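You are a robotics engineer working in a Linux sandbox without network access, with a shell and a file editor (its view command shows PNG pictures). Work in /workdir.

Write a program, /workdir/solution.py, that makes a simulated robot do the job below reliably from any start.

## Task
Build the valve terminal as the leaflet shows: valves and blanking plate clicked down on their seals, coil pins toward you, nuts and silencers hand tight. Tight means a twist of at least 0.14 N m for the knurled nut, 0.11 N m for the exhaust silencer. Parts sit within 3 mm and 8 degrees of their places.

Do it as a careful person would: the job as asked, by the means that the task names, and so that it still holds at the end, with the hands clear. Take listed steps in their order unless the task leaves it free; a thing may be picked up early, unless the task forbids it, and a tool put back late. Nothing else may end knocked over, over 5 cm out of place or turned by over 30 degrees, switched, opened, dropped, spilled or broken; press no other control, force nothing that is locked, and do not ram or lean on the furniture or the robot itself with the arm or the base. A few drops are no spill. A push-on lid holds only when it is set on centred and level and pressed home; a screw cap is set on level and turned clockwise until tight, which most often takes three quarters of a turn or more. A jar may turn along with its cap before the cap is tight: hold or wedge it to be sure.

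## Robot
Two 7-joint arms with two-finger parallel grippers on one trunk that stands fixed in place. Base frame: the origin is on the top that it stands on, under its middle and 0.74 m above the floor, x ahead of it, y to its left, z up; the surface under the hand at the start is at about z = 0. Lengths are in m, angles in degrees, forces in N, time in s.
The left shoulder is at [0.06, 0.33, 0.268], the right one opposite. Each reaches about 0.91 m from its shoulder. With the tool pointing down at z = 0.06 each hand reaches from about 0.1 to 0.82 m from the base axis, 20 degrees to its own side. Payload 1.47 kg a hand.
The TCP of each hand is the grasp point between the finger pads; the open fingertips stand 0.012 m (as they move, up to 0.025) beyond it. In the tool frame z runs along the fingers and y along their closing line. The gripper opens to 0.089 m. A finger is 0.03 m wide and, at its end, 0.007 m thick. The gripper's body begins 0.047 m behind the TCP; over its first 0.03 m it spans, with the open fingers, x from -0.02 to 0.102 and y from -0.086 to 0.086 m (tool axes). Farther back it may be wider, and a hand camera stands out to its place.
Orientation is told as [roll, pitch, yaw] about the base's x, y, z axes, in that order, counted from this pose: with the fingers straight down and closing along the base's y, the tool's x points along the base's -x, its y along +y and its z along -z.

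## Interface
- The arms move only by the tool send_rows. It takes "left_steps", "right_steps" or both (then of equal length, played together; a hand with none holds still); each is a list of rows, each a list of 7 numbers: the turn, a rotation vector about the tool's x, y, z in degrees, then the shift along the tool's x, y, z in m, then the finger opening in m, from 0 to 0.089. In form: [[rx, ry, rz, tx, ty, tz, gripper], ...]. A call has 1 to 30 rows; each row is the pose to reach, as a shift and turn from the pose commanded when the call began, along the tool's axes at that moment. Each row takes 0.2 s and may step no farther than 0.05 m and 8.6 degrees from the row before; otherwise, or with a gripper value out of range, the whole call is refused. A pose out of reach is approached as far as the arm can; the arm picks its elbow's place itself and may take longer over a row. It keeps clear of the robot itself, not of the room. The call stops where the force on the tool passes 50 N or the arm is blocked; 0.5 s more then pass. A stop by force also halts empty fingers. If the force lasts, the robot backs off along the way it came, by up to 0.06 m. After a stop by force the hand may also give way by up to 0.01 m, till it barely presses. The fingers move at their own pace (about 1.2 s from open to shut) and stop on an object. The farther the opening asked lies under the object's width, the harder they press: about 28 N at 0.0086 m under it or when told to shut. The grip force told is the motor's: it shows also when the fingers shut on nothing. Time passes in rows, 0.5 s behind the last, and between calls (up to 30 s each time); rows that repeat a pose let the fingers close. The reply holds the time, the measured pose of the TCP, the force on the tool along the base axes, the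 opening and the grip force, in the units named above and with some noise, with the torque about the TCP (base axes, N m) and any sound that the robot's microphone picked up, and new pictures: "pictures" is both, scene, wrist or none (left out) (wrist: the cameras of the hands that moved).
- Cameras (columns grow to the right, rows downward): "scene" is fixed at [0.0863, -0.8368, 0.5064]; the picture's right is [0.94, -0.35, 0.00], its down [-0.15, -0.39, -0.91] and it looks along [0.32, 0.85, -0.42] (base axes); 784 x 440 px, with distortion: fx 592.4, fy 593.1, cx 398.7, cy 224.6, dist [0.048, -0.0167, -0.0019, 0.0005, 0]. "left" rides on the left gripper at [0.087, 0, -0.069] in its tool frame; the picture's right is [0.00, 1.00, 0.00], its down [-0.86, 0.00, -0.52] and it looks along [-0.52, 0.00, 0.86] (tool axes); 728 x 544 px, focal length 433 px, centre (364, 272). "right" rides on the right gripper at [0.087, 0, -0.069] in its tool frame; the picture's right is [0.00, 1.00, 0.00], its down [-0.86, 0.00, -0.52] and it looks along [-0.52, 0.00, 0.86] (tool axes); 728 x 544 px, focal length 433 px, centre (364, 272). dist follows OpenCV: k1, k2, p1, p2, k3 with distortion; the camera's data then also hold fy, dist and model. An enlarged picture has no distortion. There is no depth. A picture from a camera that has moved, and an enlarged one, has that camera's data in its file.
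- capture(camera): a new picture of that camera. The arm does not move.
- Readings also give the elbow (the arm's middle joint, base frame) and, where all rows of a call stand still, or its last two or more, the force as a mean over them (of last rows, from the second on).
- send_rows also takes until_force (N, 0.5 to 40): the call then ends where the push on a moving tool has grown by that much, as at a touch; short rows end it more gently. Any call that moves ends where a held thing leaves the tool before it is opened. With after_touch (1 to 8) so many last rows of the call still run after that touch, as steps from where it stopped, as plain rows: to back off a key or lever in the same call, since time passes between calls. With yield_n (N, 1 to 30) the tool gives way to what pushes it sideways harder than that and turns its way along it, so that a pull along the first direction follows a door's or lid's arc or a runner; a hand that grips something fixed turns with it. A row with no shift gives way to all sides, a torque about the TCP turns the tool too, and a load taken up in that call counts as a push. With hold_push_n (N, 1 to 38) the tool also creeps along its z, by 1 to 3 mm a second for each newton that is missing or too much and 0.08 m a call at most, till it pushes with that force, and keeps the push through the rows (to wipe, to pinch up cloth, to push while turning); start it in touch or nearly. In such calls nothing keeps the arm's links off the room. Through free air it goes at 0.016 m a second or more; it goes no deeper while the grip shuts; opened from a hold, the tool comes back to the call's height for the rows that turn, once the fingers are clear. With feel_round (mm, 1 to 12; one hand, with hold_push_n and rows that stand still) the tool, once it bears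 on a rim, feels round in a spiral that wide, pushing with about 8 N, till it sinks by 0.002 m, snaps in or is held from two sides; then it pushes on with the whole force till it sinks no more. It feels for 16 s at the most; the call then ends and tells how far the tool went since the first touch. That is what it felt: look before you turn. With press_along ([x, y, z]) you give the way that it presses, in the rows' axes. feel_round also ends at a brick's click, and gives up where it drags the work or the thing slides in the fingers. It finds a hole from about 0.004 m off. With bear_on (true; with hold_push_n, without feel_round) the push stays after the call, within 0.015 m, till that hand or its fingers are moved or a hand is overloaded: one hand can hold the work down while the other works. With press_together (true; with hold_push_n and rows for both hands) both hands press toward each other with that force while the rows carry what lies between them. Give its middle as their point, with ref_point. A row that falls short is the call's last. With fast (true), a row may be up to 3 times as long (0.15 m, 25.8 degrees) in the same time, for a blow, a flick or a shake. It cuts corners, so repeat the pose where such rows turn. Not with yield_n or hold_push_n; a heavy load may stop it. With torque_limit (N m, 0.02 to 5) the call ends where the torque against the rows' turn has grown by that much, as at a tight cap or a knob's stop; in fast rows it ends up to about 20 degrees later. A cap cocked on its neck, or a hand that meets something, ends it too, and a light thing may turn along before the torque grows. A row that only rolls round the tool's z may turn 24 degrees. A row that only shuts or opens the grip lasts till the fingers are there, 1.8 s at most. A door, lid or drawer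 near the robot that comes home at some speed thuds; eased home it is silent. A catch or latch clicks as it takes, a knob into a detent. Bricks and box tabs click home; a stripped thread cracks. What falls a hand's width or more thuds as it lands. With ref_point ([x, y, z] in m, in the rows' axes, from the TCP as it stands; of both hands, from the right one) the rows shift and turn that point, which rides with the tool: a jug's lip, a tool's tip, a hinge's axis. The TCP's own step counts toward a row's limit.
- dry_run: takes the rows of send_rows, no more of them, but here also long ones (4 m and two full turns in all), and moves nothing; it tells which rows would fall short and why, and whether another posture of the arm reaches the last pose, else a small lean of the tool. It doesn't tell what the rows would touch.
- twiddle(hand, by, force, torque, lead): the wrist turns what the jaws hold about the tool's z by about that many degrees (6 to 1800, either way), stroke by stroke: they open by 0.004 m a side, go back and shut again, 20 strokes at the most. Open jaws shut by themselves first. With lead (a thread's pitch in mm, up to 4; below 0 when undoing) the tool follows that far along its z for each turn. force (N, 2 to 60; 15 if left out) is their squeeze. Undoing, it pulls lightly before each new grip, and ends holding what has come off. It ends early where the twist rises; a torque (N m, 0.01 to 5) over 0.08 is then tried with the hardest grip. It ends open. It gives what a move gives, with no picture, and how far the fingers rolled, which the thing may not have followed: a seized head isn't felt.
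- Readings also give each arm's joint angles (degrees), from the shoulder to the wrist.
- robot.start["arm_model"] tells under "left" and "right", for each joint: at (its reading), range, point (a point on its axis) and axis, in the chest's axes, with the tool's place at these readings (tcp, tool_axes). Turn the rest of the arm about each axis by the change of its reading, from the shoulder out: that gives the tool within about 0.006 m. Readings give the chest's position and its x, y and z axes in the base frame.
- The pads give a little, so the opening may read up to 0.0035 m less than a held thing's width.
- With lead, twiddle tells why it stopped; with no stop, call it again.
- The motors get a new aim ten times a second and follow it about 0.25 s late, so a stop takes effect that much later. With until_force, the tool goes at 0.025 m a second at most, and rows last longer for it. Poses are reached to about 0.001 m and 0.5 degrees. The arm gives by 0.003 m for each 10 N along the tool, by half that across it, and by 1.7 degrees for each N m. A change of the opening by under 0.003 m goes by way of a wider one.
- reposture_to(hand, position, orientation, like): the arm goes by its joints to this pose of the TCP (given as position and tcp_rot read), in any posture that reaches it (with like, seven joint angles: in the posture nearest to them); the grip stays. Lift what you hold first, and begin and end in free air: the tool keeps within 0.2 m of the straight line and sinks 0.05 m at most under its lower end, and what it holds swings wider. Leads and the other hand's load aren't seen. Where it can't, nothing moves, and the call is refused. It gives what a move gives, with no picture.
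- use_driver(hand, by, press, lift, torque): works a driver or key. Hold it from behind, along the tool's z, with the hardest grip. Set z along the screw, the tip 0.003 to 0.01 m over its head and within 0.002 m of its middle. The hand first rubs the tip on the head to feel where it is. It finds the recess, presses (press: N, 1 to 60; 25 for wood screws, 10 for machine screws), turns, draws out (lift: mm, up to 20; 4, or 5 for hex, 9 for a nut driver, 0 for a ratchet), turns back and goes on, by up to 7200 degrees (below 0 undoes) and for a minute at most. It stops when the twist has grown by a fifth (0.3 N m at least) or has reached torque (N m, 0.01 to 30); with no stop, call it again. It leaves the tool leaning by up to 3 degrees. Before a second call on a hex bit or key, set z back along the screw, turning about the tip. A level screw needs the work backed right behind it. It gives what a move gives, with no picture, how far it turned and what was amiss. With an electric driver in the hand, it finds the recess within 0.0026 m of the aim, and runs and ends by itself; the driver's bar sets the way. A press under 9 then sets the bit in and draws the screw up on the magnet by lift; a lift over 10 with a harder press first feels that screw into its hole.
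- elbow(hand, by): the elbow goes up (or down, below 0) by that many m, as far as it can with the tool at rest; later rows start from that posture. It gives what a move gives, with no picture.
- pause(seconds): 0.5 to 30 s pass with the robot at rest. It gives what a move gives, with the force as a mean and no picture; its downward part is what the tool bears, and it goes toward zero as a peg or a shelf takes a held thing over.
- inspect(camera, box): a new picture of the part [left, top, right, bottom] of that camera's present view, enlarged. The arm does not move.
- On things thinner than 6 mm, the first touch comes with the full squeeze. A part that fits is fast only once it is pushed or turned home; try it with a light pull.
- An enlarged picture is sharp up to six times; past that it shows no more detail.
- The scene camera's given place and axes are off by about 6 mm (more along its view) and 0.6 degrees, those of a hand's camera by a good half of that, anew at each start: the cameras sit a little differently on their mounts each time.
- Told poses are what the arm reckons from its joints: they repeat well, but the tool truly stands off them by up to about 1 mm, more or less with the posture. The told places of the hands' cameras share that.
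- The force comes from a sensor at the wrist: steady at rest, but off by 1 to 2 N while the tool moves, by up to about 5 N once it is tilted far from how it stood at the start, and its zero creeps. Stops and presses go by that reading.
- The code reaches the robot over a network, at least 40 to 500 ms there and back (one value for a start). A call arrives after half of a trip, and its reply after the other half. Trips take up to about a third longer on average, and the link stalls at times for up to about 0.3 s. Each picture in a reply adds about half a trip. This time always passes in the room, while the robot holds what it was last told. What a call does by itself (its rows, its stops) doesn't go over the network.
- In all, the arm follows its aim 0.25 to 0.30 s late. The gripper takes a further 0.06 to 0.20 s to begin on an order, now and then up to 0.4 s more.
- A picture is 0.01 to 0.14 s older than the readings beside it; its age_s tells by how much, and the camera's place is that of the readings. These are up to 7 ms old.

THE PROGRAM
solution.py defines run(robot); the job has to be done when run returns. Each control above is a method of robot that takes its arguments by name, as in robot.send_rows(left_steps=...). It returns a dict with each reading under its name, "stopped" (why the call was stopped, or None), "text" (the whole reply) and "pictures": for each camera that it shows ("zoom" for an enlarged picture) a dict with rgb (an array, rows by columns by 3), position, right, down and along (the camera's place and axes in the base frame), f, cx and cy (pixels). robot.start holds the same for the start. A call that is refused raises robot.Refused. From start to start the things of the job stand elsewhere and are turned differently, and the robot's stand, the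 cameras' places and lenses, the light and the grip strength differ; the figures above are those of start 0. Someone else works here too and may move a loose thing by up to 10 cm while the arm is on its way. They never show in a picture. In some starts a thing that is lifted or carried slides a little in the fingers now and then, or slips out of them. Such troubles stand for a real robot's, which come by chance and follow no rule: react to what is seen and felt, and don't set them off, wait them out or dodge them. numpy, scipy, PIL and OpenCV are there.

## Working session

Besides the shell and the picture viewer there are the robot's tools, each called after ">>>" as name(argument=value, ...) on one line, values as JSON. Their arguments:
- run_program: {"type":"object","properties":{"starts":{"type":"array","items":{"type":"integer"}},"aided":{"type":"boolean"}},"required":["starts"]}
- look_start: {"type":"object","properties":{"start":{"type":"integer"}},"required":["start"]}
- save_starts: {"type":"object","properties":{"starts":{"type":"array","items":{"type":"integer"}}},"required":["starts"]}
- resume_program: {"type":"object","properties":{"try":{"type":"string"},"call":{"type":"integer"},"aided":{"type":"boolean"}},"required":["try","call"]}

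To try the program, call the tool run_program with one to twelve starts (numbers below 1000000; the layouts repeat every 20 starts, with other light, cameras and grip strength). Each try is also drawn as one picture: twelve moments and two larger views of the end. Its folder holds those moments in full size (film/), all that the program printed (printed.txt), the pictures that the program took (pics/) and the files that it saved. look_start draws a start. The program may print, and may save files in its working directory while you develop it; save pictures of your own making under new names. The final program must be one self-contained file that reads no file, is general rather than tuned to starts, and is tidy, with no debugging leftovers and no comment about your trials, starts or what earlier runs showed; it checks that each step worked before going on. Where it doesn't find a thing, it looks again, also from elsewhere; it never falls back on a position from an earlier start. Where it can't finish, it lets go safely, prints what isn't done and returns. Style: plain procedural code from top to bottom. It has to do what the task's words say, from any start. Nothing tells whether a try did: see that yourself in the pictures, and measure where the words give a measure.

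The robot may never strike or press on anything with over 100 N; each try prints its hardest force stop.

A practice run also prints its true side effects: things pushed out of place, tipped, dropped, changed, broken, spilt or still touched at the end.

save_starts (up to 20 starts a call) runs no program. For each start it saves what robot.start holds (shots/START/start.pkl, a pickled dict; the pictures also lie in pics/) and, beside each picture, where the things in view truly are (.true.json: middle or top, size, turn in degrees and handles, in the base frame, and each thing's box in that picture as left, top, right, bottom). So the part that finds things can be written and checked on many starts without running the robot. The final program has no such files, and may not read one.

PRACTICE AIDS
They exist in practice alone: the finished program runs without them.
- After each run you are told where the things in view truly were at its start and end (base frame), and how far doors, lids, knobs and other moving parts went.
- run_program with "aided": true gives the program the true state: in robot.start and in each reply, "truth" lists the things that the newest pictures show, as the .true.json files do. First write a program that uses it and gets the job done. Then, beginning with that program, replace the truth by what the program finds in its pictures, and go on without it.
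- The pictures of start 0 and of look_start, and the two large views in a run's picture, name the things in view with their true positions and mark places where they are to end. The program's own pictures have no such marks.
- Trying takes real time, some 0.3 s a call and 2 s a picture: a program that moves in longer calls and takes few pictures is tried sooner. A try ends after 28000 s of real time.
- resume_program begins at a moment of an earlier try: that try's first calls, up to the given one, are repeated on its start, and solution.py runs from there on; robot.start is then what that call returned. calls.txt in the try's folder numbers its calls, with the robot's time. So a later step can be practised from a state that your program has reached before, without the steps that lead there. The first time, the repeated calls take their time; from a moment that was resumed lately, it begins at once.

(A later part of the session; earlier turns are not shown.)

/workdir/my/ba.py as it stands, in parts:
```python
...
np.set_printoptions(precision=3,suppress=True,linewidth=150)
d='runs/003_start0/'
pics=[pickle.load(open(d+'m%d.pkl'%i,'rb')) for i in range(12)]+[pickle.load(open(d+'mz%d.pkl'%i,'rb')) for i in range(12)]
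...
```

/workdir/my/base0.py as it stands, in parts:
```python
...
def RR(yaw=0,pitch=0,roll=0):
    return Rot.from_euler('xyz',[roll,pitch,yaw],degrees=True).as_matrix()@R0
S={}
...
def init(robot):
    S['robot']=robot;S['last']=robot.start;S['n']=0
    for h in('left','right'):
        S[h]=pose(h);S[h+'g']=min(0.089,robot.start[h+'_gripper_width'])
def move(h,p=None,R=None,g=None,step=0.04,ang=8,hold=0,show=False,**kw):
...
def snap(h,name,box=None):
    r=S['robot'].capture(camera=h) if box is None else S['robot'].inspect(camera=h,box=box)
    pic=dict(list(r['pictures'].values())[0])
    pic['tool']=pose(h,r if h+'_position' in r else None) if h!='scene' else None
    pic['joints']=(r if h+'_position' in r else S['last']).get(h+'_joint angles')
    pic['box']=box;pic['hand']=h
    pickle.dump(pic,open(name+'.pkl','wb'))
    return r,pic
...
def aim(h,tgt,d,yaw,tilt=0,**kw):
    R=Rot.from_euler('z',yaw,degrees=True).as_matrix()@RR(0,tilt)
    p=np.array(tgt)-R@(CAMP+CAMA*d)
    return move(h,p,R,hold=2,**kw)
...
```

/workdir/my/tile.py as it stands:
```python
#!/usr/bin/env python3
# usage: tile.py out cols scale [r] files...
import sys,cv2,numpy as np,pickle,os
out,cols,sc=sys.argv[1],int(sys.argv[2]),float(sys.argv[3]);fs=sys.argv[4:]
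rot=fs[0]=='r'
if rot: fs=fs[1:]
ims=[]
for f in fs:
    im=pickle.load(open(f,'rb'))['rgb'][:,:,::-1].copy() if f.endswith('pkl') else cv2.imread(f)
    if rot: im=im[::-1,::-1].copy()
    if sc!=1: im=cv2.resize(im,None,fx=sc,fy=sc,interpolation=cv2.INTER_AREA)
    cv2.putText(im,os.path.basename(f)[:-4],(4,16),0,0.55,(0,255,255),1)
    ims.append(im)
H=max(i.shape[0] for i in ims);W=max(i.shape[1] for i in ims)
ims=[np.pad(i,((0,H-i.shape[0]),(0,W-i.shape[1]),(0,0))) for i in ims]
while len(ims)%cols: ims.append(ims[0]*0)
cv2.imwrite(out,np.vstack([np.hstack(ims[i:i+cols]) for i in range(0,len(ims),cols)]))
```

>>> run_program(starts=[0], aided=true)

```text
start 0: the program ran to its end; ended at 98 s after 54 calls; force stops 0; side effects: none; picture: runs/004_start0/film.png
truly, at the start (base frame, m): seal plate middle [0.22, 0.094, 0.012], turned -90.0 degrees; solenoid coil middle [0.407, -0.164, 0.014], turned -32.0 degrees; seal plate middle [0.22, 0.032, 0.012], turned -90.0 degrees; solenoid coil middle [0.284, -0.281, 0.014], turned 153.0 degrees; seal plate middle [0.22, -0.03, 0.012], turned -90.0 degrees; seal plate middle [0.22, -0.092, 0.012], turned -90.0 degrees; solenoid coil middle [0.099, -0.237, 0.014], turned 2.0 degrees; seal plate middle [0.22, -0.154, 0.012], turned -90.0 degrees; solenoid coil middle [0.356, -0.233, 0.014], turned 1.0 degrees; switching valve middle [0.407, 0.185, 0.033], turned 59.0 degrees; knurled nut middle [0.137, -0.051, 0.006], turned -52.0 degrees; switching valve middle [0.21, 0.366, 0.033], turned -127.0 degrees; knurled nut middle [0.13, -0.163, 0.006], turned -179.0 degrees; blanking plate middle [0.323, 0.176, 0.009], turned 35.0 degrees; switching valve middle [0.489, 0.241, 0.033], turned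 -108.0 degrees; knurled nut middle [0.456, 0.106, 0.006], turned 89.0 degrees
truly, at the end (base frame, m): seal plate middle [0.22, 0.094, 0.012], turned -90.0 degrees; solenoid coil middle [0.407, -0.164, 0.014], turned -32.0 degrees; seal plate middle [0.22, 0.032, 0.012], turned -90.0 degrees; solenoid coil middle [0.284, -0.281, 0.014], turned 153.0 degrees; seal plate middle [0.22, -0.03, 0.012], turned -90.0 degrees; seal plate middle [0.22, -0.092, 0.012], turned -90.0 degrees; solenoid coil middle [0.099, -0.237, 0.014], turned 2.0 degrees; seal plate middle [0.22, -0.154, 0.012], turned -90.0 degrees; solenoid coil middle [0.356, -0.233, 0.014], turned 1.0 degrees; knurled nut middle [0.137, -0.051, 0.006], turned -52.0 degrees; knurled nut middle [0.13, -0.163, 0.006], turned -179.0 degrees; knurled nut middle [0.17, -0.177, 0.006], turned -179.0 degrees; exhaust silencer middle [0.275, -0.048, 0.026], turned 49.0 degrees; exhaust silencer middle [0.514, -0.296, 0.026], turned -113.0 degrees; blue connector middle [0.349, -0.508, 0.007], turned -90.0 degrees; blue air tube middle [0.246, -0.535, 0.003]
| joint angles: [32.1, -45.5, -65.4, 175.0, -61.3, 47.7, -63.8] | right joints allow a turn about the tool's z of: [290.0, -120.0]
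time_s: 91.5 | position: [0.27, -0.3808, 0.0326] | tcp_rot: [0.1, -0.1, -90.2] | contact_force: [-0.1, 0.4, 0.1] | mean force: [0.04, 0.35, 0.1] | moment: [-0.05, -0.02, 0.0] | gripper_width: 0.0 | gripper_force: 22.8 | joint angles: [33.1, -43.0, -67.6, 174.9, -63.0, 45.1, -63.3] | right joints allow a turn about the tool's z of: [290.0, -120.0]
time_s: 94.4 | position: [0.2701, -0.3805, 0.0242] | tcp_rot: [0.1, -0.1, -90.2] | contact_force: [0.1, 0.2, 0.6] | moment: [-0.03, 0.0, -0.01] | gripper_width: 0.0 | gripper_force: 22.2 | joint angles: [35.0, -39.6, -70.3, 174.8, -64.9, 41.6, -62.2] | right joints allow a turn about the tool's z of: [290.0, -120.0] | stopped in row 11 (right hand): the force on the tool changed by as much as was asked; the commanded pose now lies on the row's line, as far along as the tool got
STOP stopped in row 11 (right hand): the force on the tool changed by as much as was asked; the commanded pose now lies on the row's line, as far along as the tool got
time_s: 95.7 | position: [0.27, -0.3804, 0.0242] | tcp_rot: [0.1, -0.1, -90.2] | contact_force: [0.0, 0.2, 0.5] | mean force: [-0.01, 0.17, 0.52] | moment: [-0.04, 0.0, 0.0] | gripper_width: 0.0 | gripper_force: 22.8 | joint angles: [34.9, -39.6, -70.3, 174.8, -64.9, 41.6, -62.2]
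time_s: 97.3 | position: [0.27, -0.3804, 0.0394] | tcp_rot: [0.1, -0.1, -90.2] | contact_force: [-0.1, 0.3, -0.1] | mean force: [-0.33, 0.26, 0.18] | moment: [-0.04, -0.01, -0.01] | gripper_width: 0.0 | gripper_force: 22.3 | joint angles: [31.7, -45.1, -65.2, 175.0, -61.1, 47.4, -64.2] | right joints allow a turn about the tool's z of: [290.0, -120.0]
{'stopped': None, 'text': "right hand would fall short: row 2, 3 (row 2: the arm would meet the robot's body; short by 0.105 m and 0.0 degrees; no clear posture reaches the last pose from here; it does with the tool turned by [-15.0, 0.0, 0.0] degrees about the base axes)", 'right hand would fall short': "row 2, 3 (row 2: the arm would meet the robot's body; short by 0.105 m and 0.0 degrees; no clear posture reaches the last pose from here; it does with the tool turned by [-15.0, 0.0, 0.0] degrees about the base axes)", 'pictures': {}}
{'stopped': None, 'text': 'every row is in reach', 'every row is in reach': '', 'pictures': {}}
{'stopped': None, 'text': 'every row is in reach', 'every row is in reach': '', 'pictures': {}}
```

```bash
cd /workdir; d=runs/004_start0; grep -v STOP $d/printed.txt | sed 's/joint angles.*z of//; s/moment[^|]*|//; s/gripper_//g; s/contact_force/F/;s/position//;s/tcp_rot//' | cut -c1-150 | head -29;  my/tile.py my/t.png 3 0.8 r $d/g89.pkl $d/g60.pkl $d/g18.pkl $d/gs.pkl $d/f60.pkl $d/f18.pkl
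```

```text
time_s: 20.0 | : [0.3, 0.1307, 0.3637] | : [-0.1, -40.0, -90.0] | F: [-0.1, 0.1, -0.2] | mean force: [0.18, -0.4, 0.13] |  width: 0.0887 | force: 0.1 
time_s: 43.6 | : [0.2699, -0.3807, 0.032] | : [-0.1, -0.1, -90.2] | F: [-0.4, 0.2, 0.0] | mean force: [0.22, 0.22, -0.44] |  width: 0.0887 | force: 0.
time_s: 48.9 | : [0.2702, -0.3803, 0.0119] | : [-0.1, -0.1, -90.2] | F: [-0.1, 0.4, 0.6] |  width: 0.0887 | force: 0.1 | : [290.0, -120.0] | stopped i
time_s: 50.1 | : [0.2701, -0.3802, 0.0119] | : [-0.1, -0.1, -90.2] | F: [-0.2, 0.1, 0.6] | mean force: [-0.06, 0.1, 0.64] |  width: 0.0887 | force: 0.
time_s: 51.7 | : [0.2699, -0.3811, 0.0268] | : [0.0, -0.1, -90.2] | F: [-0.3, 0.2, -0.1] | mean force: [-0.37, 0.17, 0.21] |  width: 0.0887 | force: 0
time_s: 53.3 | : [0.2705, -0.3793, 0.0324] | : [-0.1, -0.1, -89.7] | F: [-0.2, 0.3, 0.0] | mean force: [-0.31, 0.28, 0.06] |  width: 0.0748 | force: 0
time_s: 57.6 | : [0.2708, -0.3789, 0.017] | : [0.0, -0.1, -89.7] | F: [0.0, 0.0, 1.4] |  width: 0.0751 | force: 0.5 | : [290.0, -120.0] | stopped in r
time_s: 58.9 | : [0.2707, -0.3788, 0.017] | : [-0.1, -0.1, -89.7] | F: [0.2, 0.0, 1.1] | mean force: [0.23, 0.03, 1.11] |  width: 0.0751 | force: 0.2 
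time_s: 60.5 | : [0.2701, -0.3794, 0.0319] | : [-0.1, -0.1, -89.7] | F: [-0.3, 0.3, 0.0] | mean force: [-0.53, 0.15, 0.14] |  width: 0.0748 | force: 0
time_s: 62.1 | : [0.2701, -0.3795, 0.0318] | : [0.1, 0.4, -90.2] | F: [-0.2, 0.3, -0.1] | mean force: [-0.2, 0.29, -0.05] |  width: 0.06 | force: 0.1 
time_s: 65.4 | : [0.2699, -0.3795, 0.021] | : [0.0, 0.3, -90.2] | F: [-0.5, 0.8, 1.5] |  width: 0.06 | force: 0.7 | : [290.0, -120.0] | stopped in row
time_s: 66.7 | : [0.2699, -0.3795, 0.0211] | : [0.0, 0.3, -90.2] | F: [-0.4, 0.6, 1.4] | mean force: [-0.47, 0.67, 1.47] |  width: 0.06 | force: 0.2 |
time_s: 68.2 | : [0.2697, -0.3799, 0.0359] | : [0.1, 0.4, -90.2] | F: [-0.3, 0.3, -0.2] | mean force: [-0.48, 0.34, 0.03] |  width: 0.06 | force: 0.0 
time_s: 69.8 | : [0.2709, -0.3801, 0.0323] | : [-0.1, -0.1, -89.7] | F: [-0.3, 0.4, 0.1] | mean force: [-0.24, 0.41, -0.05] |  width: 0.0481 | force: 
time_s: 72.8 | : [0.2709, -0.3801, 0.0231] | : [-0.1, -0.1, -89.7] | F: [-0.2, 0.3, 0.9] |  width: 0.0481 | force: 0.0 | : [290.0, -120.0] | stopped i
time_s: 74.1 | : [0.2708, -0.38, 0.0231] | : [-0.1, -0.1, -89.7] | F: [-0.1, 0.2, 0.6] | mean force: [-0.16, 0.18, 0.62] |  width: 0.0481 | force: 0.0
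time_s: 75.7 | : [0.27, -0.3799, 0.0377] | : [-0.1, -0.1, -89.7] | F: [-0.2, 0.3, -0.1] | mean force: [-0.41, 0.37, 0.13] |  width: 0.0481 | force: 0.
time_s: 77.3 | : [0.2701, -0.3798, 0.033] | : [-0.1, -0.1, -90.2] | F: [-0.3, 0.2, 0.1] | mean force: [-0.12, 0.32, 0.04] |  width: 0.0299 | force: 0.
time_s: 80.1 | : [0.2704, -0.3799, 0.0248] | : [-0.1, -0.1, -90.2] | F: [-0.1, 0.3, 0.4] |  width: 0.0299 | force: 0.1 | : [290.0, -120.0] | stopped i
time_s: 81.3 | : [0.2703, -0.3798, 0.0248] | : [-0.1, -0.1, -90.2] | F: [-0.2, 0.4, 0.3] | mean force: [-0.21, 0.31, 0.31] |  width: 0.0299 | force: 0
time_s: 82.9 | : [0.27, -0.3802, 0.0399] | : [0.1, -0.1, -90.1] | F: [-0.3, 0.3, -0.1] | mean force: [-0.41, 0.29, 0.05] |  width: 0.0299 | force: 0.1
time_s: 84.5 | : [0.2701, -0.3803, 0.032] | : [0.1, -0.1, -90.2] | F: [-0.1, 0.3, 0.1] | mean force: [-0.01, 0.42, -0.03] |  width: 0.018 | force: 0.0
time_s: 87.1 | : [0.2706, -0.38, 0.0251] | : [0.1, -0.1, -90.2] | F: [-0.2, 0.1, 0.4] |  width: 0.018 | force: 0.1 | : [290.0, -120.0] | stopped in ro
time_s: 88.3 | : [0.2705, -0.3799, 0.0251] | : [0.1, -0.1, -90.2] | F: [-0.1, 0.1, 0.5] | mean force: [-0.11, 0.08, 0.49] |  width: 0.018 | force: 0.2
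time_s: 89.9 | : [0.2705, -0.3797, 0.0396] | : [0.1, -0.1, -90.2] | F: [-0.1, 0.3, -0.1] | mean force: [-0.44, 0.29, 0.1] |  width: 0.018 | force: 0.1
time_s: 91.5 | : [0.27, -0.3808, 0.0326] | : [0.1, -0.1, -90.2] | F: [-0.1, 0.4, 0.1] | mean force: [0.04, 0.35, 0.1] |  width: 0.0 | force: 22.8 | : 
time_s: 94.4 | : [0.2701, -0.3805, 0.0242] | : [0.1, -0.1, -90.2] | F: [0.1, 0.2, 0.6] |  width: 0.0 | force: 22.2 | : [290.0, -120.0] | stopped in ro
time_s: 95.7 | : [0.27, -0.3804, 0.0242] | : [0.1, -0.1, -90.2] | F: [0.0, 0.2, 0.5] | mean force: [-0.01, 0.17, 0.52] |  width: 0.0 | force: 22.8 | j
time_s: 97.3 | : [0.27, -0.3804, 0.0394] | : [0.1, -0.1, -90.2] | F: [-0.1, 0.3, -0.1] | mean force: [-0.33, 0.26, 0.18] |  width: 0.0 | force: 22.3 |
```

View /workdir/my/t.png

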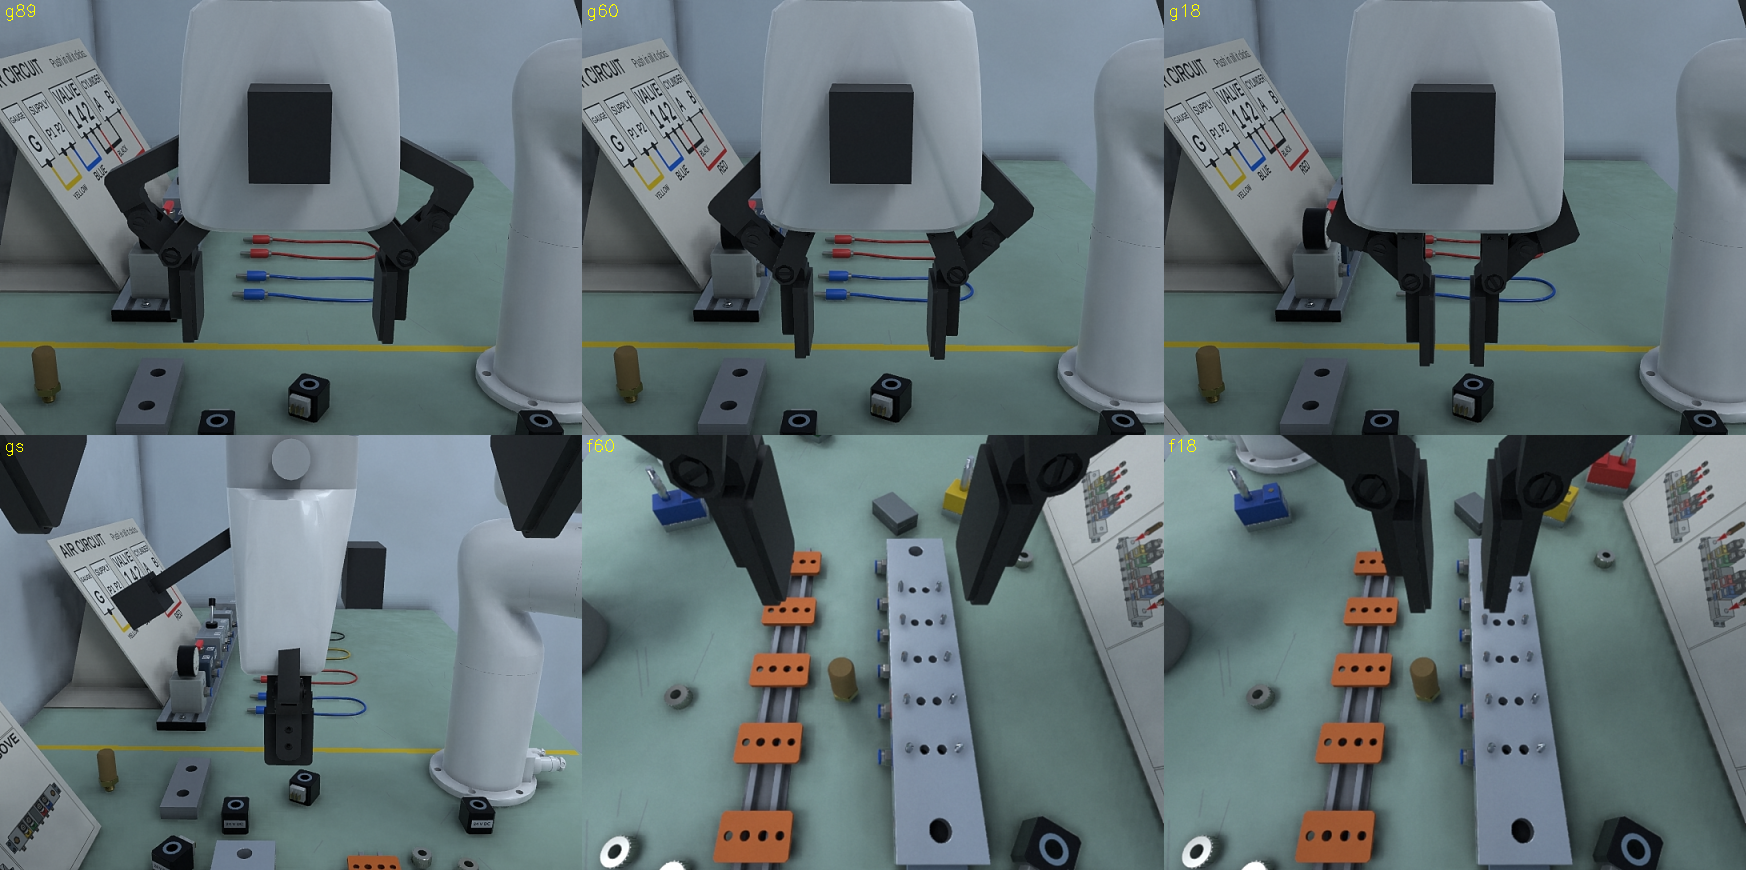

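```bash
mkdir -p /workdir/src; cd /workdir; cat > src/a_geom.py <<'E'
"""Builds the valve terminal: seals, valves and blanking plate, coils, nuts, silencers.

Lengths are in millimetres and angles in degrees; poses are 4 x 4 matrices in the base frame.
Each part has its origin under the middle of its foot, its z upward and its front toward its -x.
"""
import itertools

import cv2
import numpy as np
from scipy.optimize import least_squares
from scipy.spatial import ConvexHull
from scipy.spatial.transform import Rotation


# ---------------------------------------------------------------- poses

def shift(x=0.0, y=0.0, z=0.0):
    pose = np.eye(4)
    pose[:3, 3] = x, y, z
    return pose


def turn(x=0.0, y=0.0, z=0.0):
    pose = np.eye(4)
    pose[:3, :3] = cv2.Rodrigues(np.radians([x, y, z]))[0]
    return pose


def inverse(pose):
    back = np.eye(4)
    back[:3, :3] = pose[:3, :3].T
    back[:3, 3] = -pose[:3, :3].T @ pose[:3, 3]
    return back


def apply(pose, points):
    return np.asarray(points, float) @ pose[:3, :3].T + pose[:3, 3]


def rotation_vector(pose):
    return Rotation.from_matrix(pose[:3, :3]).as_rotvec(degrees=True)


def heading(pose):
    return np.degrees(np.arctan2(-pose[0, 1], pose[1, 1]))


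def lean(pose):
    return np.degrees(np.arccos(np.clip(pose[2, 2], -1, 1)))


def wrap(angle, period=360.0):
    return (angle + period / 2) % period - period / 2


def unit(vectors):
    return vectors / (np.linalg.norm(vectors, axis=-1, keepdims=True) + 1e-12)


def apart(a, b):
    """Distance between two poses as seen from above."""
    return np.linalg.norm(a[:2, 3] - b[:2, 3])


# ---------------------------------------------------------------- shapes

def slab(x0, x1, y0, y1, z0, z1, cut=0.0):
    """Corners of a box whose upright edges are cut off."""
    outline = {(x, y) for x in (x0, x1) for y in (y0 + cut, y1 - cut)}
    outline |= {(x, y) for x in (x0 + cut, x1 - cut) for y in (y0, y1)}
    return np.array([(x, y, z) for x, y in sorted(outline) for z in (z0, z1)], float)


def circle(radius, z, x=0.0, y=0.0, sides=32):
    angles = np.arange(sides) * 2 * np.pi / sides
    return np.c_[x + radius * np.cos(angles), y + radius * np.sin(angles), np.full(sides, float(z))]


def lathe(profile, x=0.0, y=0.0):
    return np.vstack([circle(radius, z, x, y) for radius, z in profile])


def planes_of(corners):
    return np.unique(np.round(ConvexHull(corners).equations, 5) + 0.0, axis=0)


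def make_shape(solids, rings=(), plain=(), spacing=1.5):
    """Edge points of convex solids and of rings (radius, z, x, y, side) on their level faces.

    Plain solids take up room and hide edges, but their own edges aren't looked for.
    """
    rows = []
    for corners in solids:
        hull = ConvexHull(corners)
        for i, k in itertools.product(range(len(hull.simplices)), range(3)):
            j = hull.neighbors[i, k]
            one, other = hull.equations[i, :3], hull.equations[j, :3]
            if j > i and one @ other < 0.9999:
                a, b = corners[np.delete(hull.simplices[i], k)]
                count = max(1, round(np.linalg.norm(b - a) / spacing))
                for t in (np.arange(count) + 0.5) / count:
                    rows.append([*(a + t * (b - a)), *unit(b - a), *one, *other, one @ other < 0.6])
    for radius, z, x, y, side in rings:
        for p in circle(radius, z, x, y, max(16, round(radius * 6))):
            rows.append([*p, (y - p[1]) / radius, (p[0] - x) / radius, 0, 0, 0, side, 0, 0, side, 1])
    bodies = list(solids) + list(plain)
    return {"edges": np.array(rows, float), "solids": bodies, "corners": np.vstack(bodies),
            "planes": [planes_of(corners) for corners in bodies]}


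E
cat > src/c_fit.py <<'E'
# ---------------------------------------------------------------- pictures and edges

def project(view, points):
    local = apply(inverse(view["pose"]), points)
    return local[..., :2] / np.maximum(local[..., 2:], 1.0) * view["f"] + view["centre"]


def on_level(view, pixels, z):
    """Where the rays through these pixels meet the level plane at height z."""
    flat = (np.asarray(pixels, float) - view["centre"]) / view["f"]
    rays = np.concatenate([flat, np.ones_like(flat[..., :1])], -1) @ view["pose"][:3, :3].T
    eye = view["pose"][:3, 3]
    return eye + rays * (z - eye[2]) / np.minimum(rays[..., 2:], -0.05)


def pixels_per_mm(view, point):
    return view["f"] / max(20.0, apply(inverse(view["pose"]), point)[2])


def in_picture(view, pixels, margin=3):
    rows, columns = view["rgb"].shape[:2]
    return ((pixels > margin) & (pixels < [columns - 1 - margin, rows - 1 - margin])).all(-1)


def sample(image, pixels):
    return cv2.remap(image, pixels.astype(np.float32), None, cv2.INTER_LINEAR, borderMode=cv2.BORDER_REPLICATE)


def gradients(view, blur):
    """Column and row gradients of the log brightness and of two colour ratios."""
    blur = max(1.0, round(blur * 2) / 2)
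    if blur not in view:
        red, green, blue = cv2.split(np.log(view["rgb"].astype(np.float32) + 20))
        mix = cv2.merge([(red + green + blue) / 3, 2.5 * (green - (red + blue) / 2), 0.7 * (red - blue)])
        mix = cv2.GaussianBlur(mix, (0, 0), blur)
        view[blur] = [cv2.Sobel(mix, cv2.CV_32F, dx, 1 - dx, scale=blur * 2.5 / 8) for dx in (1, 0)]
    return view[blur]


def edge_strength(view, blur, pixels, normals):
    """How big a step the picture has across these normals, less the step along the edge."""
    by_column, by_row = (sample(g, pixels) for g in gradients(view, blur))
    nx, ny = normals[..., :1].astype(np.float32), normals[..., 1:].astype(np.float32)
    across = np.linalg.norm(by_column * nx + by_row * ny, axis=-1)
    along = np.linalg.norm(by_column * ny - by_row * nx, axis=-1)
    return np.maximum(across - 1.2 * along, 0)


def hidden(points, eye, bodies):
    """Which points are inside or behind one of the convex bodies, given by their planes."""
    rays = unit(eye - points)
    covered = np.zeros(len(points), bool)
    for planes in bodies:
        height = points @ planes[:, :3].T + planes[:, 3] - 0.02
        rate = rays @ planes[:, :3].T + 1e-9
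        enter = np.where(rate < 0, -height / rate, 0.5).max(1)
        leave = np.where(rate > 0, -height / rate, 1e4).min(1)
        covered |= leave > np.maximum(enter, 0.5) + 0.5
    return covered


def visible_edges(view, shape, pose, others=()):
    """The shape's edge points and their tangents, in its own frame, that this view can see."""
    edges = shape["edges"]
    eye = view["pose"][:3, 3]
    local_eye = apply(inverse(pose), eye)
    rays = unit(local_eye - edges[:, :3])
    one, other = (edges[:, 6:9] * rays).sum(1), (edges[:, 9:12] * rays).sum(1)
    edges = edges[((one > 0) != (other > 0)) | ((np.minimum(one, other) > 0.12) & (edges[:, 12] > 0))]
    edges = edges[~hidden(edges[:, :3] + 0.1 * (edges[:, 6:9] + edges[:, 9:12]), local_eye, shape["planes"])]
    points = apply(pose, edges[:, :3])
    pixels = project(view, points)
    keep = in_picture(view, pixels)
    keep[keep] = view["open"][tuple(np.round(pixels[keep]).astype(int).T[::-1])]
    for other_shape, other_pose in others:
        back = inverse(other_pose)
        keep[keep] = ~hidden(apply(back, points[keep]), apply(back, eye), other_shape["planes"])
    return edges[keep, :3], edges[keep, 3:6]


def project_edges(view, points, tangents):
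    pixels = project(view, points)
    along = unit(project(view, points + 0.1 * tangents) - pixels)
    return pixels, np.stack([along[..., 1], -along[..., 0]], -1)


def match_edges(view, points, tangents, reach):
    """For each edge point the picture's edge within reach (mm): its place, normal and weight."""
    scale = pixels_per_mm(view, points.mean(0))
    pixels, normals = project_edges(view, points, tangents)
    span = max(2.5, reach * scale)
    steps = np.linspace(-span, span, 31)
    line = pixels[:, None] + steps[:, None] * normals[:, None]
    strength = edge_strength(view, scale * 0.2, line, normals[:, None])
    before, middle, after = strength[:, :-2], strength[:, 1:-1], strength[:, 2:]
    merit = (middle >= before) * (middle > after) * middle / (middle + 0.12)
    best = (merit * np.exp(-(steps[1:-1] / span) ** 2)).argmax(1)
    pick = np.arange(len(points)), best
    bend = before[pick] - 2 * middle[pick] + after[pick]
    fine = np.clip(0.5 * (before[pick] - after[pick]) / np.minimum(bend, -1e-6), -0.5, 0.5)
    offset = steps[best + 1] + fine * (steps[1] - steps[0])
    return pixels + offset[:, None] * normals, normals / scale, merit[pick] * (middle[pick] > 0.03)


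E
cat > my/dims.py <<'E'
exec(open('src/a_geom.py').read());exec(open('src/c_fit.py').read())
import pickle,sys
np.set_printoptions(precision=2,suppress=True,linewidth=150)
def load(n):
    p=pickle.load(open('runs/003_start0/'+n+'.pkl','rb'));T=np.eye(4);T[:3,:3]=Rotation.from_matrix(np.array([p['right'],p['down'],p['along']]).T).as_matrix();T[:3,3]=p['position']*1000
    if p['hand']=='right':T=T@shift(.98,.05,-.5)@turn(*np.degrees([3.74e-3,3.58e-3,7.76e-3]))
    return dict(rgb=p['rgb'],pose=T,f=p['f'],centre=np.array([p['cx'],p['cy']])-.5,open=np.ones((544,728),bool))
def coil(d):return [slab(-d[0],d[1],-d[2],d[2],0,d[3],d[4]),slab(-d[5],-d[0],-d[6],d[6],d[7],d[8])]+[slab(-d[9],-d[5],y-.5,y+.5,d[10],d[11]) for y in(-5,0,5)],[(d[12],d[14],0,0,1),(d[13],d[14],0,0,1)]
def valve(d):return [slab(-d[0],d[0],-d[1],d[1],d[2],d[3]),slab(-d[0],d[0],-d[1],d[1],0,d[2]),np.vstack([slab(-d[0]+.3,-d[5],-d[1]+.3,d[1]-.3,d[3],d[3]),slab(-d[0]+.3,-d[6],-d[1]+.3,d[1]-.3,d[4],d[4])]),lathe([(d[8],d[3]),(d[8],d[9])],d[7]),lathe([(d[10],d[9]),(d[10],d[11]),(d[12],d[13])],d[7])],[(d[14],d[4]+.5,-d[15],0,1),(d[12],d[13],d[7],0,1)]
def blank(d):return [slab(-d[0],d[0],-d[1],d[1],0,d[2]),slab(-d[0],d[0],-d[1],d[1],d[2],d[3])],[]
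def nut(d):return [lathe([(d[0],0),(d[0],d[1]-.6),(d[2],d[1])])],[(d[3],d[1],0,0,1)]
def seal(d):return [slab(-d[0],d[0],-d[1],d[1],d[8],d[2],d[3])],[(d[4],d[2],s*d[5],0,1) for s in(-1,1)]+[(d[6],d[2],s*d[7],0,1) for s in(-1,1)]
def sil(d):return [lathe([(d[0],14),(d[0],d[1]),(d[2],d[3])])],[(d[2],d[3],0,0,1)]
def pin(d):return [lathe([(d[0],30),(d[0],d[1]),(d[2],d[3])],s*d[4],y) for s in(-1,1) for y in(-36,0,36)],[(d[5],30,s*6,y,1) for s in(-1,1) for y in(-36,0,36)]
J=[(coil,[15,15,14,26.5,2.5,21,9,5,23,25.5,10.5,17.5,8.5,5.5,27],['coil%d'%i for i in range(5)],(284+1.4,-281-2.7,243)),
(valve,[25,15,9,29,32,6,8,9,5,55,4,64.5,3,66,3,17],['valve%d'%i for i in range(4)],(407,185,149)),
(blank,[25,15,9,18],['blank%d'%i for i in range(4)],(323,176,125)),
(nut,[9.2,11,8.5,4.1],['nut0','nut1'],(456,106,0)),
(seal,[24,15,14.5,2,3,17,3.4,6,10.5],['seal0','seal1','seal2'],(220,-92,0)),
(sil,[10,49,8,52],['mz4','mz7','mz2','mz6'],(275,-48,0)),
(pin,[2.2,38,1,41,17,3.4],['mz4','mz7','mz1','mz6'],(340,-30,0))]
out=[]
for fn,d,names,p0 in J:
    d=np.array(d,float);V=[load(n) for n in names];P=np.tile(p0,(len(V),1)).astype(float)
    PP=lambda p:shift(p[0],p[1])@turn(z=p[2])
    sh=make_shape(*fn(d))
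    for v,p in zip(V,P):
        X,T=visible_edges(v,sh,PP(p));best=None
        O=np.array([(x,y,0) for x in np.arange(-6,6.1,.5) for y in np.arange(-6,6.1,.5)])
        u,n=project_edges(v,apply(PP(p),X)[None]+O[:,None],T@PP(p)[:3,:3].T);s=edge_strength(v,4,u,n);p+=O[(s/(s+.1)).mean(1).argmax()]
    for reach in(2,1.5,1,.7,.5,.5):
        # point-to-segment distance against the re-made model
        sh=make_shape(*fn(d),spacing=.7);ob=[]
        for v,p in zip(V,P):
            X,T=visible_edges(v,sh,PP(p));ob.append((X,T,*match_edges(v,apply(PP(p),X),T@PP(p)[:3,:3].T,reach)))
        from scipy.spatial import cKDTree
        D=[]
        for k in range(len(d)):
            e=make_shape(*fn(d+np.eye(len(d))[k]*.01),spacing=.7)['edges'];tr=cKDTree(np.c_[e[:,:3],5*e[:,3:6]**2]);dd=[]
            for X,T,*_ in ob:
                q=(e[tr.query(np.c_[X,5*T**2])[1],:3]-X);q-=T*(q*T).sum(1)[:,None];q/=.01;q[np.linalg.norm(q,axis=1)>3]=0;dd.append(q)
            D.append(dd)
        def res(x):
            r=[x[:len(d)]*.1]
            for i,(v,(X,T,e,n,w)) in enumerate(zip(V,ob)):
                Y=X+sum(x[k]*D[k][i] for k in range(len(d)));q=x[len(d)+3*i:][:3]
                r+=[((project(v,apply(PP(P[i]+q),Y))-e)*n).sum(1)*w,q*.01]
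            Q=P+x[len(d):].reshape(-1,3)
            if fn in(seal,sil,coil):r.append((Q-Q.mean(0)).ravel()*.5)
            return np.concatenate(r)
        s=least_squares(res,np.zeros(len(d)+P.size),loss='soft_l1',f_scale=.1);d=d+s.x[:len(d)];P+=s.x[len(d):].reshape(-1,3)
    print(fn.__name__,d,P.ravel())
    sh=make_shape(*fn(d))
    for v,p in list(zip(V,P))[:2 if fn in(coil,valve) else 1]:
        im=v['rgb'][:,:,::-1].copy()
        for u in project(v,apply(PP(p),visible_edges(v,sh,PP(p))[0])):cv2.circle(im,tuple(np.round(u).astype(int)),1,(0,0,255),-1)
        out.append(im[::-1,::-1][:,90:640])
cv2.imwrite('my/t.png',np.vstack([np.hstack(out[i:i+3]) for i in(0,3,6)]))
E
python3 my/dims.py
```

```text
coil [14.85 14.74 13.78 26.    2.36 20.95  9.01  8.02 22.9  25.96 11.53 17.41  8.5   5.4  26.54] [ 281.4  -284.    242.44  282.21 -283.39  242.35  282.05 -282.59  242.32  281.95 -283.59  242.46  280.58 -282.76  242.55]
valve [25.36 15.18  9.94 30.74 35.54  7.16  7.08  9.13  5.1  58.84  4.16 66.41  3.06 68.36  2.98 17.55] [408.1  188.83 148.37 407.62 188.48 148.02 404.31 187.25 148.27 405.89 183.76 147.95]
blank [25.67 15.45  9.43 17.84] [319.78 174.54 123.82 319.61 179.92 124.06 325.52 179.69 123.87 324.07 179.11 124.02]
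nut [ 9.58 11.13  8.5   4.51] [459.85 107.16   0.87 458.15 107.48   2.22]
seal [23.88 14.9  14.41  2.    2.95 16.92  3.34  5.96 10.17] [220.01 -91.39  -0.37 220.09 -91.75  -0.41 219.9  -91.19  -0.3 ]
sil [ 9.46 52.41  7.81 55.13] [276.91 -44.28   3.28 278.78 -47.02   3.31 276.08 -46.25   3.29 278.17 -45.19   3.33]
pin [ 2.38 39.06  0.82 42.06 16.94  3.45] [340.37 -30.02  -0.3  339.62 -29.89  -0.44 340.03 -29.4   -0.36 339.76 -30.    -0.48]
```

View /workdir/my/t.png

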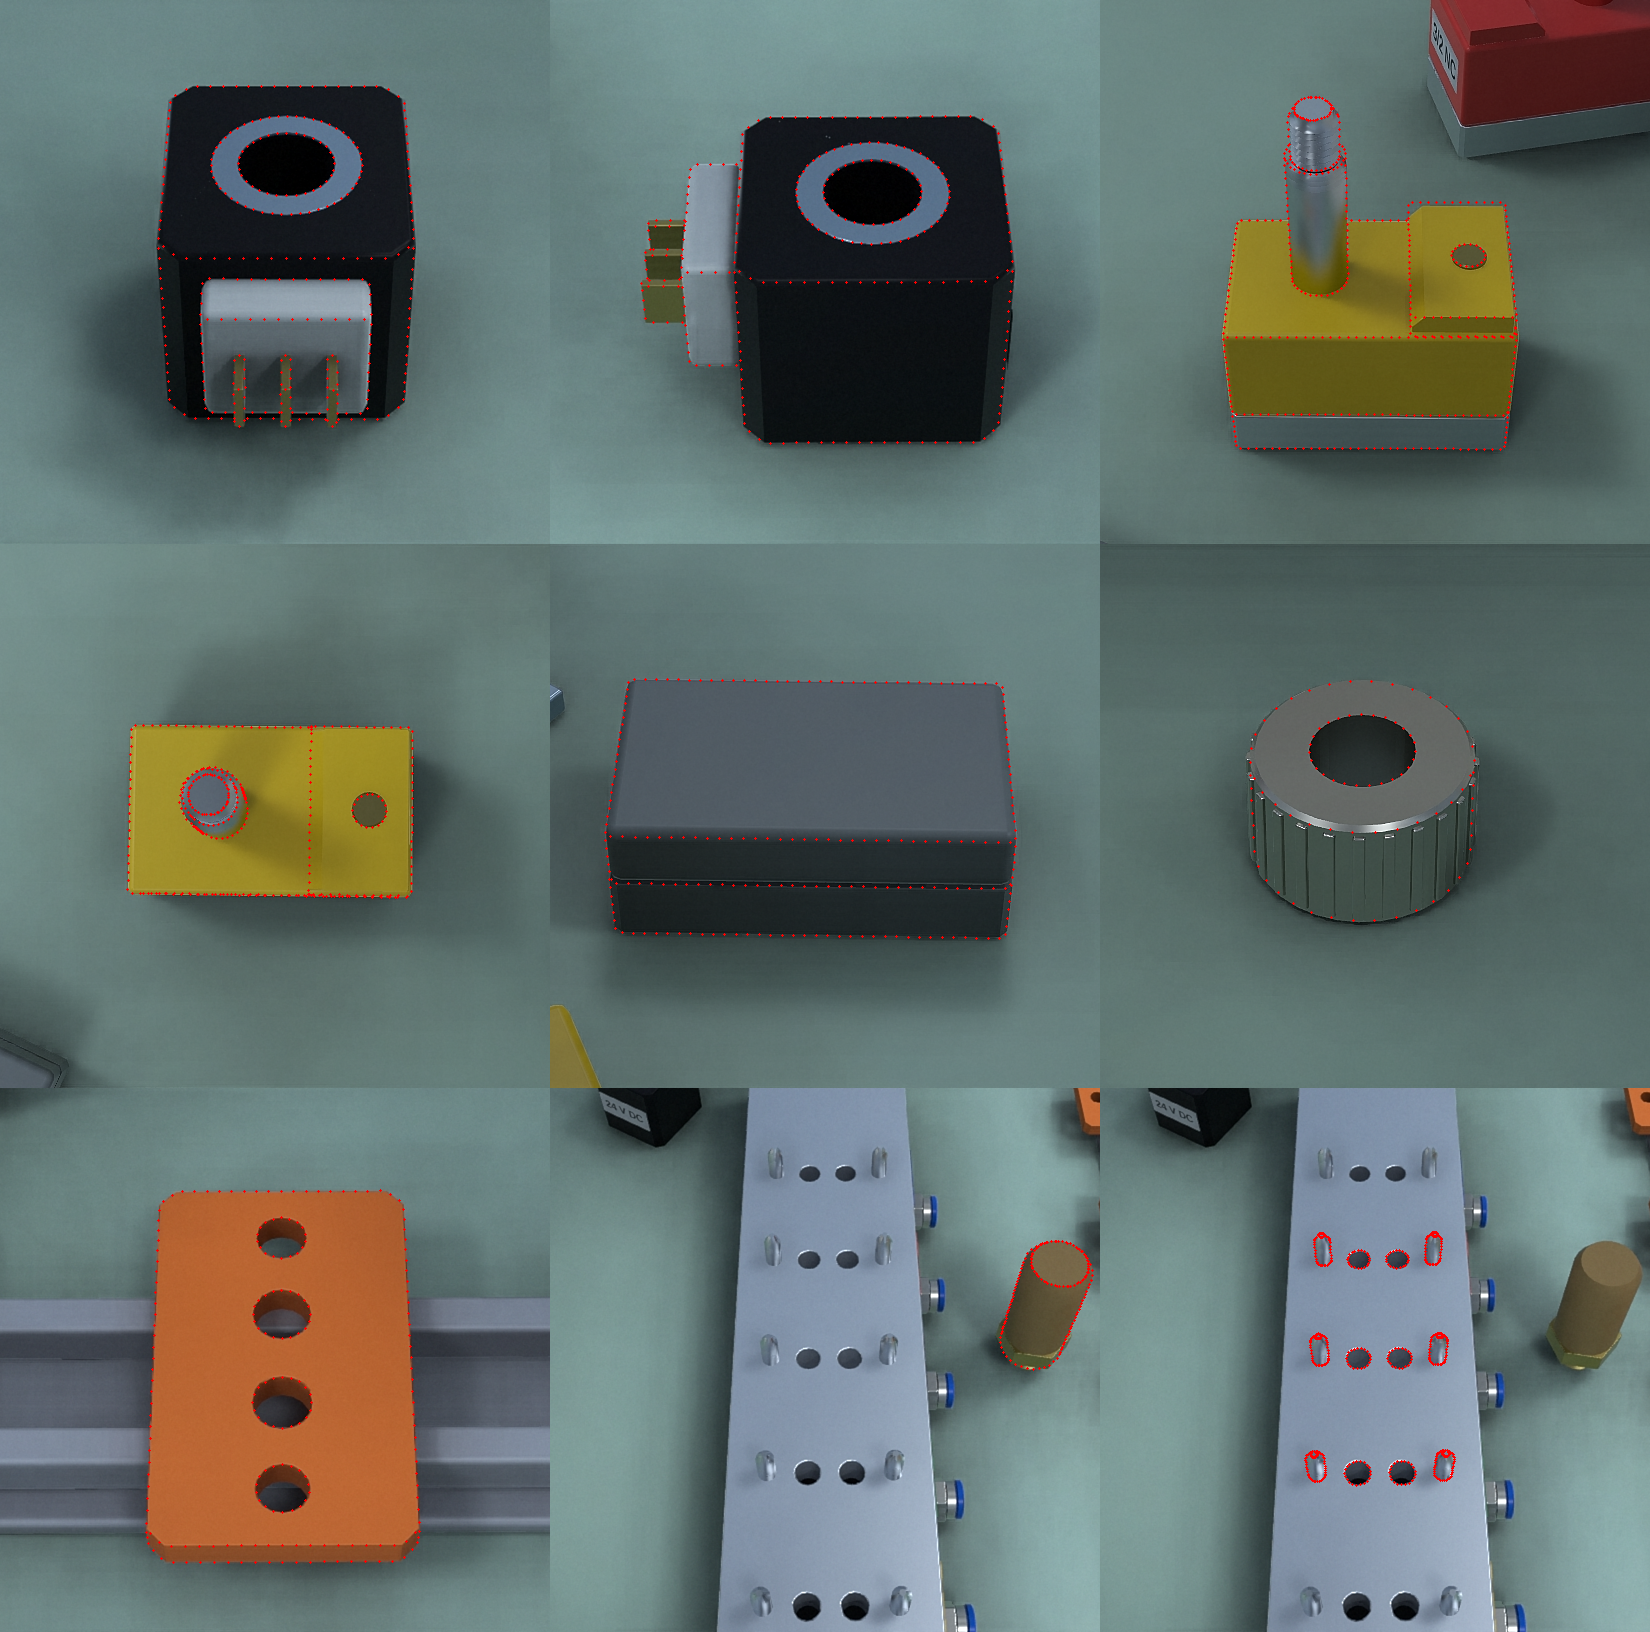

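```bash
cd /workdir; cat >> my/base0.py <<'E'
def brief(h,r):
    keys=[l for l in r['text'].split('\n') if not l.startswith(('left_','right_','chest','time_s','left joints','right joints'))]
    print('%.0f'%r['time_s'],h[0],np.round(np.array(r[h+'_position'])*1000,1).tolist(),r[h+'_tcp_rot'],'F',r[h+'_contact_force'],'M',r[h+'_moment'],'w',r[h+'_gripper_width'],r[h+'_gripper_force'],'j7',r[h+'_joint angles'][6],keys)
def reach(w): return 0.0252-0.0547+np.sqrt(0.0547**2-((w-0.018)/2)**2)
def fine(h,p,R,n=2):
    for i in range(n):
        S[h]=pose(h);move(h,p,R,hold=1,show=True)
def pick(h,xy,tip,yaw,w,sq=0.009):
    z=tip+reach(w);R=RR(yaw)
    move(h,[*S[h][0][:2],0.16]);move(h,[*xy,0.16],R,g=w+0.014);move(h,[*xy,z+0.02],step=0.02);fine(h,[*xy,z],R)
    move(h,g=w-sq,show=True);move(h,[*xy,0.16],step=0.02,show=True)
E
cat > my/e4.py <<'E'
def run(robot):
    init(robot)
    move('left',[0.3,0.4,0.3],RR(90))
    h='right'
    for i,(ys,yt) in enumerate([(0.094,0.042),(0.032,0.006)]):
        print('seal');pick(h,[0.22,ys],0.007,-90,0.048,0.005)
        z=0.03+reach(0.048)
        move(h,[0.34,yt,0.16]);move(h,[0.34,yt,z+0.013],step=0.02,show=True);fine(h,[0.34,yt,z+0.011],RR(-90),4);snap(h,'seal%d'%i)
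        move(h,[0.34,yt,z-0.002],step=0.002,until_force=4,show=True);move(h,g=0.056,show=True);move(h,[0.34,yt,z+0.04]);snap(h,'sealdone%d'%i)
    move(h,[0.3,-0.3,0.2])
    h='left'
    for i,(xy,yaw,yt,tip) in enumerate([([0.323,0.176],35,0.006,0.004),([0.407,0.185],59,0.042,0.012)]):
        print('valve');pick(h,xy,tip,yaw,0.05)
        z=0.034+tip+reach(0.05)
        move(h,[0.34,yt,0.16],RR(90 if i==0 else 180));move(h,R=RR(90 if i==0 else 270));R=S[h][1];move(h,[0.34,yt,z+0.013],step=0.02,show=True);fine(h,[0.34,yt,z+0.011],R,3);snap(h,'valve%d'%i)
        move(h,[0.34,yt,z-0.003],step=0.002,until_force=5,show=True)
        move(h,[0.34,yt,z-0.012],step=0.002,until_force=15,show=True)
        move(h,[0.34,yt,z-0.016],step=0.002,until_force=30,show=True);snap(h,'valvep%d'%i)
        move(h,g=0.058,show=True);move(h,[0.34,yt,z+0.06]);snap(h,'valvedone%d'%i)
    move(h,[0.34,0.042,0.2]);move(h,[0.3,0.35,0.2],RR(135))
    h='right'
    print('coil');pick(h,[0.356,-0.233],0.0185,-179,0.036)
    z=0.064+0.0185+reach(0.036);R=RR(-270);x=0.346
    move(h,[x,0.042,0.18],R);move(h,[x,0.042,z+0.042],step=0.02,show=True);fine(h,[x,0.042,z+0.040],R,2);snap(h,'coil0')
    move(h,[x,0.042,z-0.003],step=0.003,until_force=5,show=True);move(h,g=0.05,show=True);move(h,[x,0.042,z+0.05]);snap(h,'coildone')
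    print('nut');move(h,[0.3,-0.1,0.18],RR(-150));pick(h,[0.17,-0.177],0.002,-90,0.018)
    z=0.1+0.002+reach(0.018);R=RR(0);x=0.349
    move(h,[x,0.042,0.16],R);move(h,[x,0.042,z+0.005],step=0.02,show=True);fine(h,[x,0.042,z+0.003],R,2);snap(h,'nut0')
    move(h,[x,0.042,z-0.01],step=0.0015,until_force=3,show=True);snap(h,'nut1')
    r=robot.twiddle(hand=h,by=180,lead=1.25,torque=0.18);brief(h,r);snap(h,'nut2')
    r=robot.twiddle(hand=h,by=1800,lead=1.25,torque=0.18);brief(h,r);print([k for k in r]);snap(h,'nut3')
    S['last']=r;S[h]=pose(h);S[h+'g']=0.026
    move(h,[x,0.042,0.17]);snap(h,'nut4');print([t for t in S['last']['truth']['things'] if abs(t['centre'][0]-.34)<.02] if isinstance(S['last'].get('truth'),dict) else S['last'].get('truth'))
    print('sil');pick(h,[0.276,-0.047],0.034,0,0.019)
    z=0.03+0.034+reach(0.019);R=RR(0);x=0.34;y=-0.152
    move(h,[x,y,0.16],R);move(h,[x,y,z+0.005],step=0.02,show=True);fine(h,[x,y,z+0.003],R,2);snap(h,'sil0')
    move(h,[x,y,z-0.01],step=0.0015,until_force=3,show=True);snap(h,'sil1')
    r=robot.twiddle(hand=h,by=1800,lead=1.3,torque=0.15);brief(h,r);snap(h,'sil2')
    S['last']=r;S[h]=pose(h);S[h+'g']=0.03
    move(h,[x,y,0.17]);aim(h,[.34,-.03,.06],.25,0,-10);snap(h,'end')
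E
cat my/base0.py my/e4.py > solution.py
```

```text
(no output)
```

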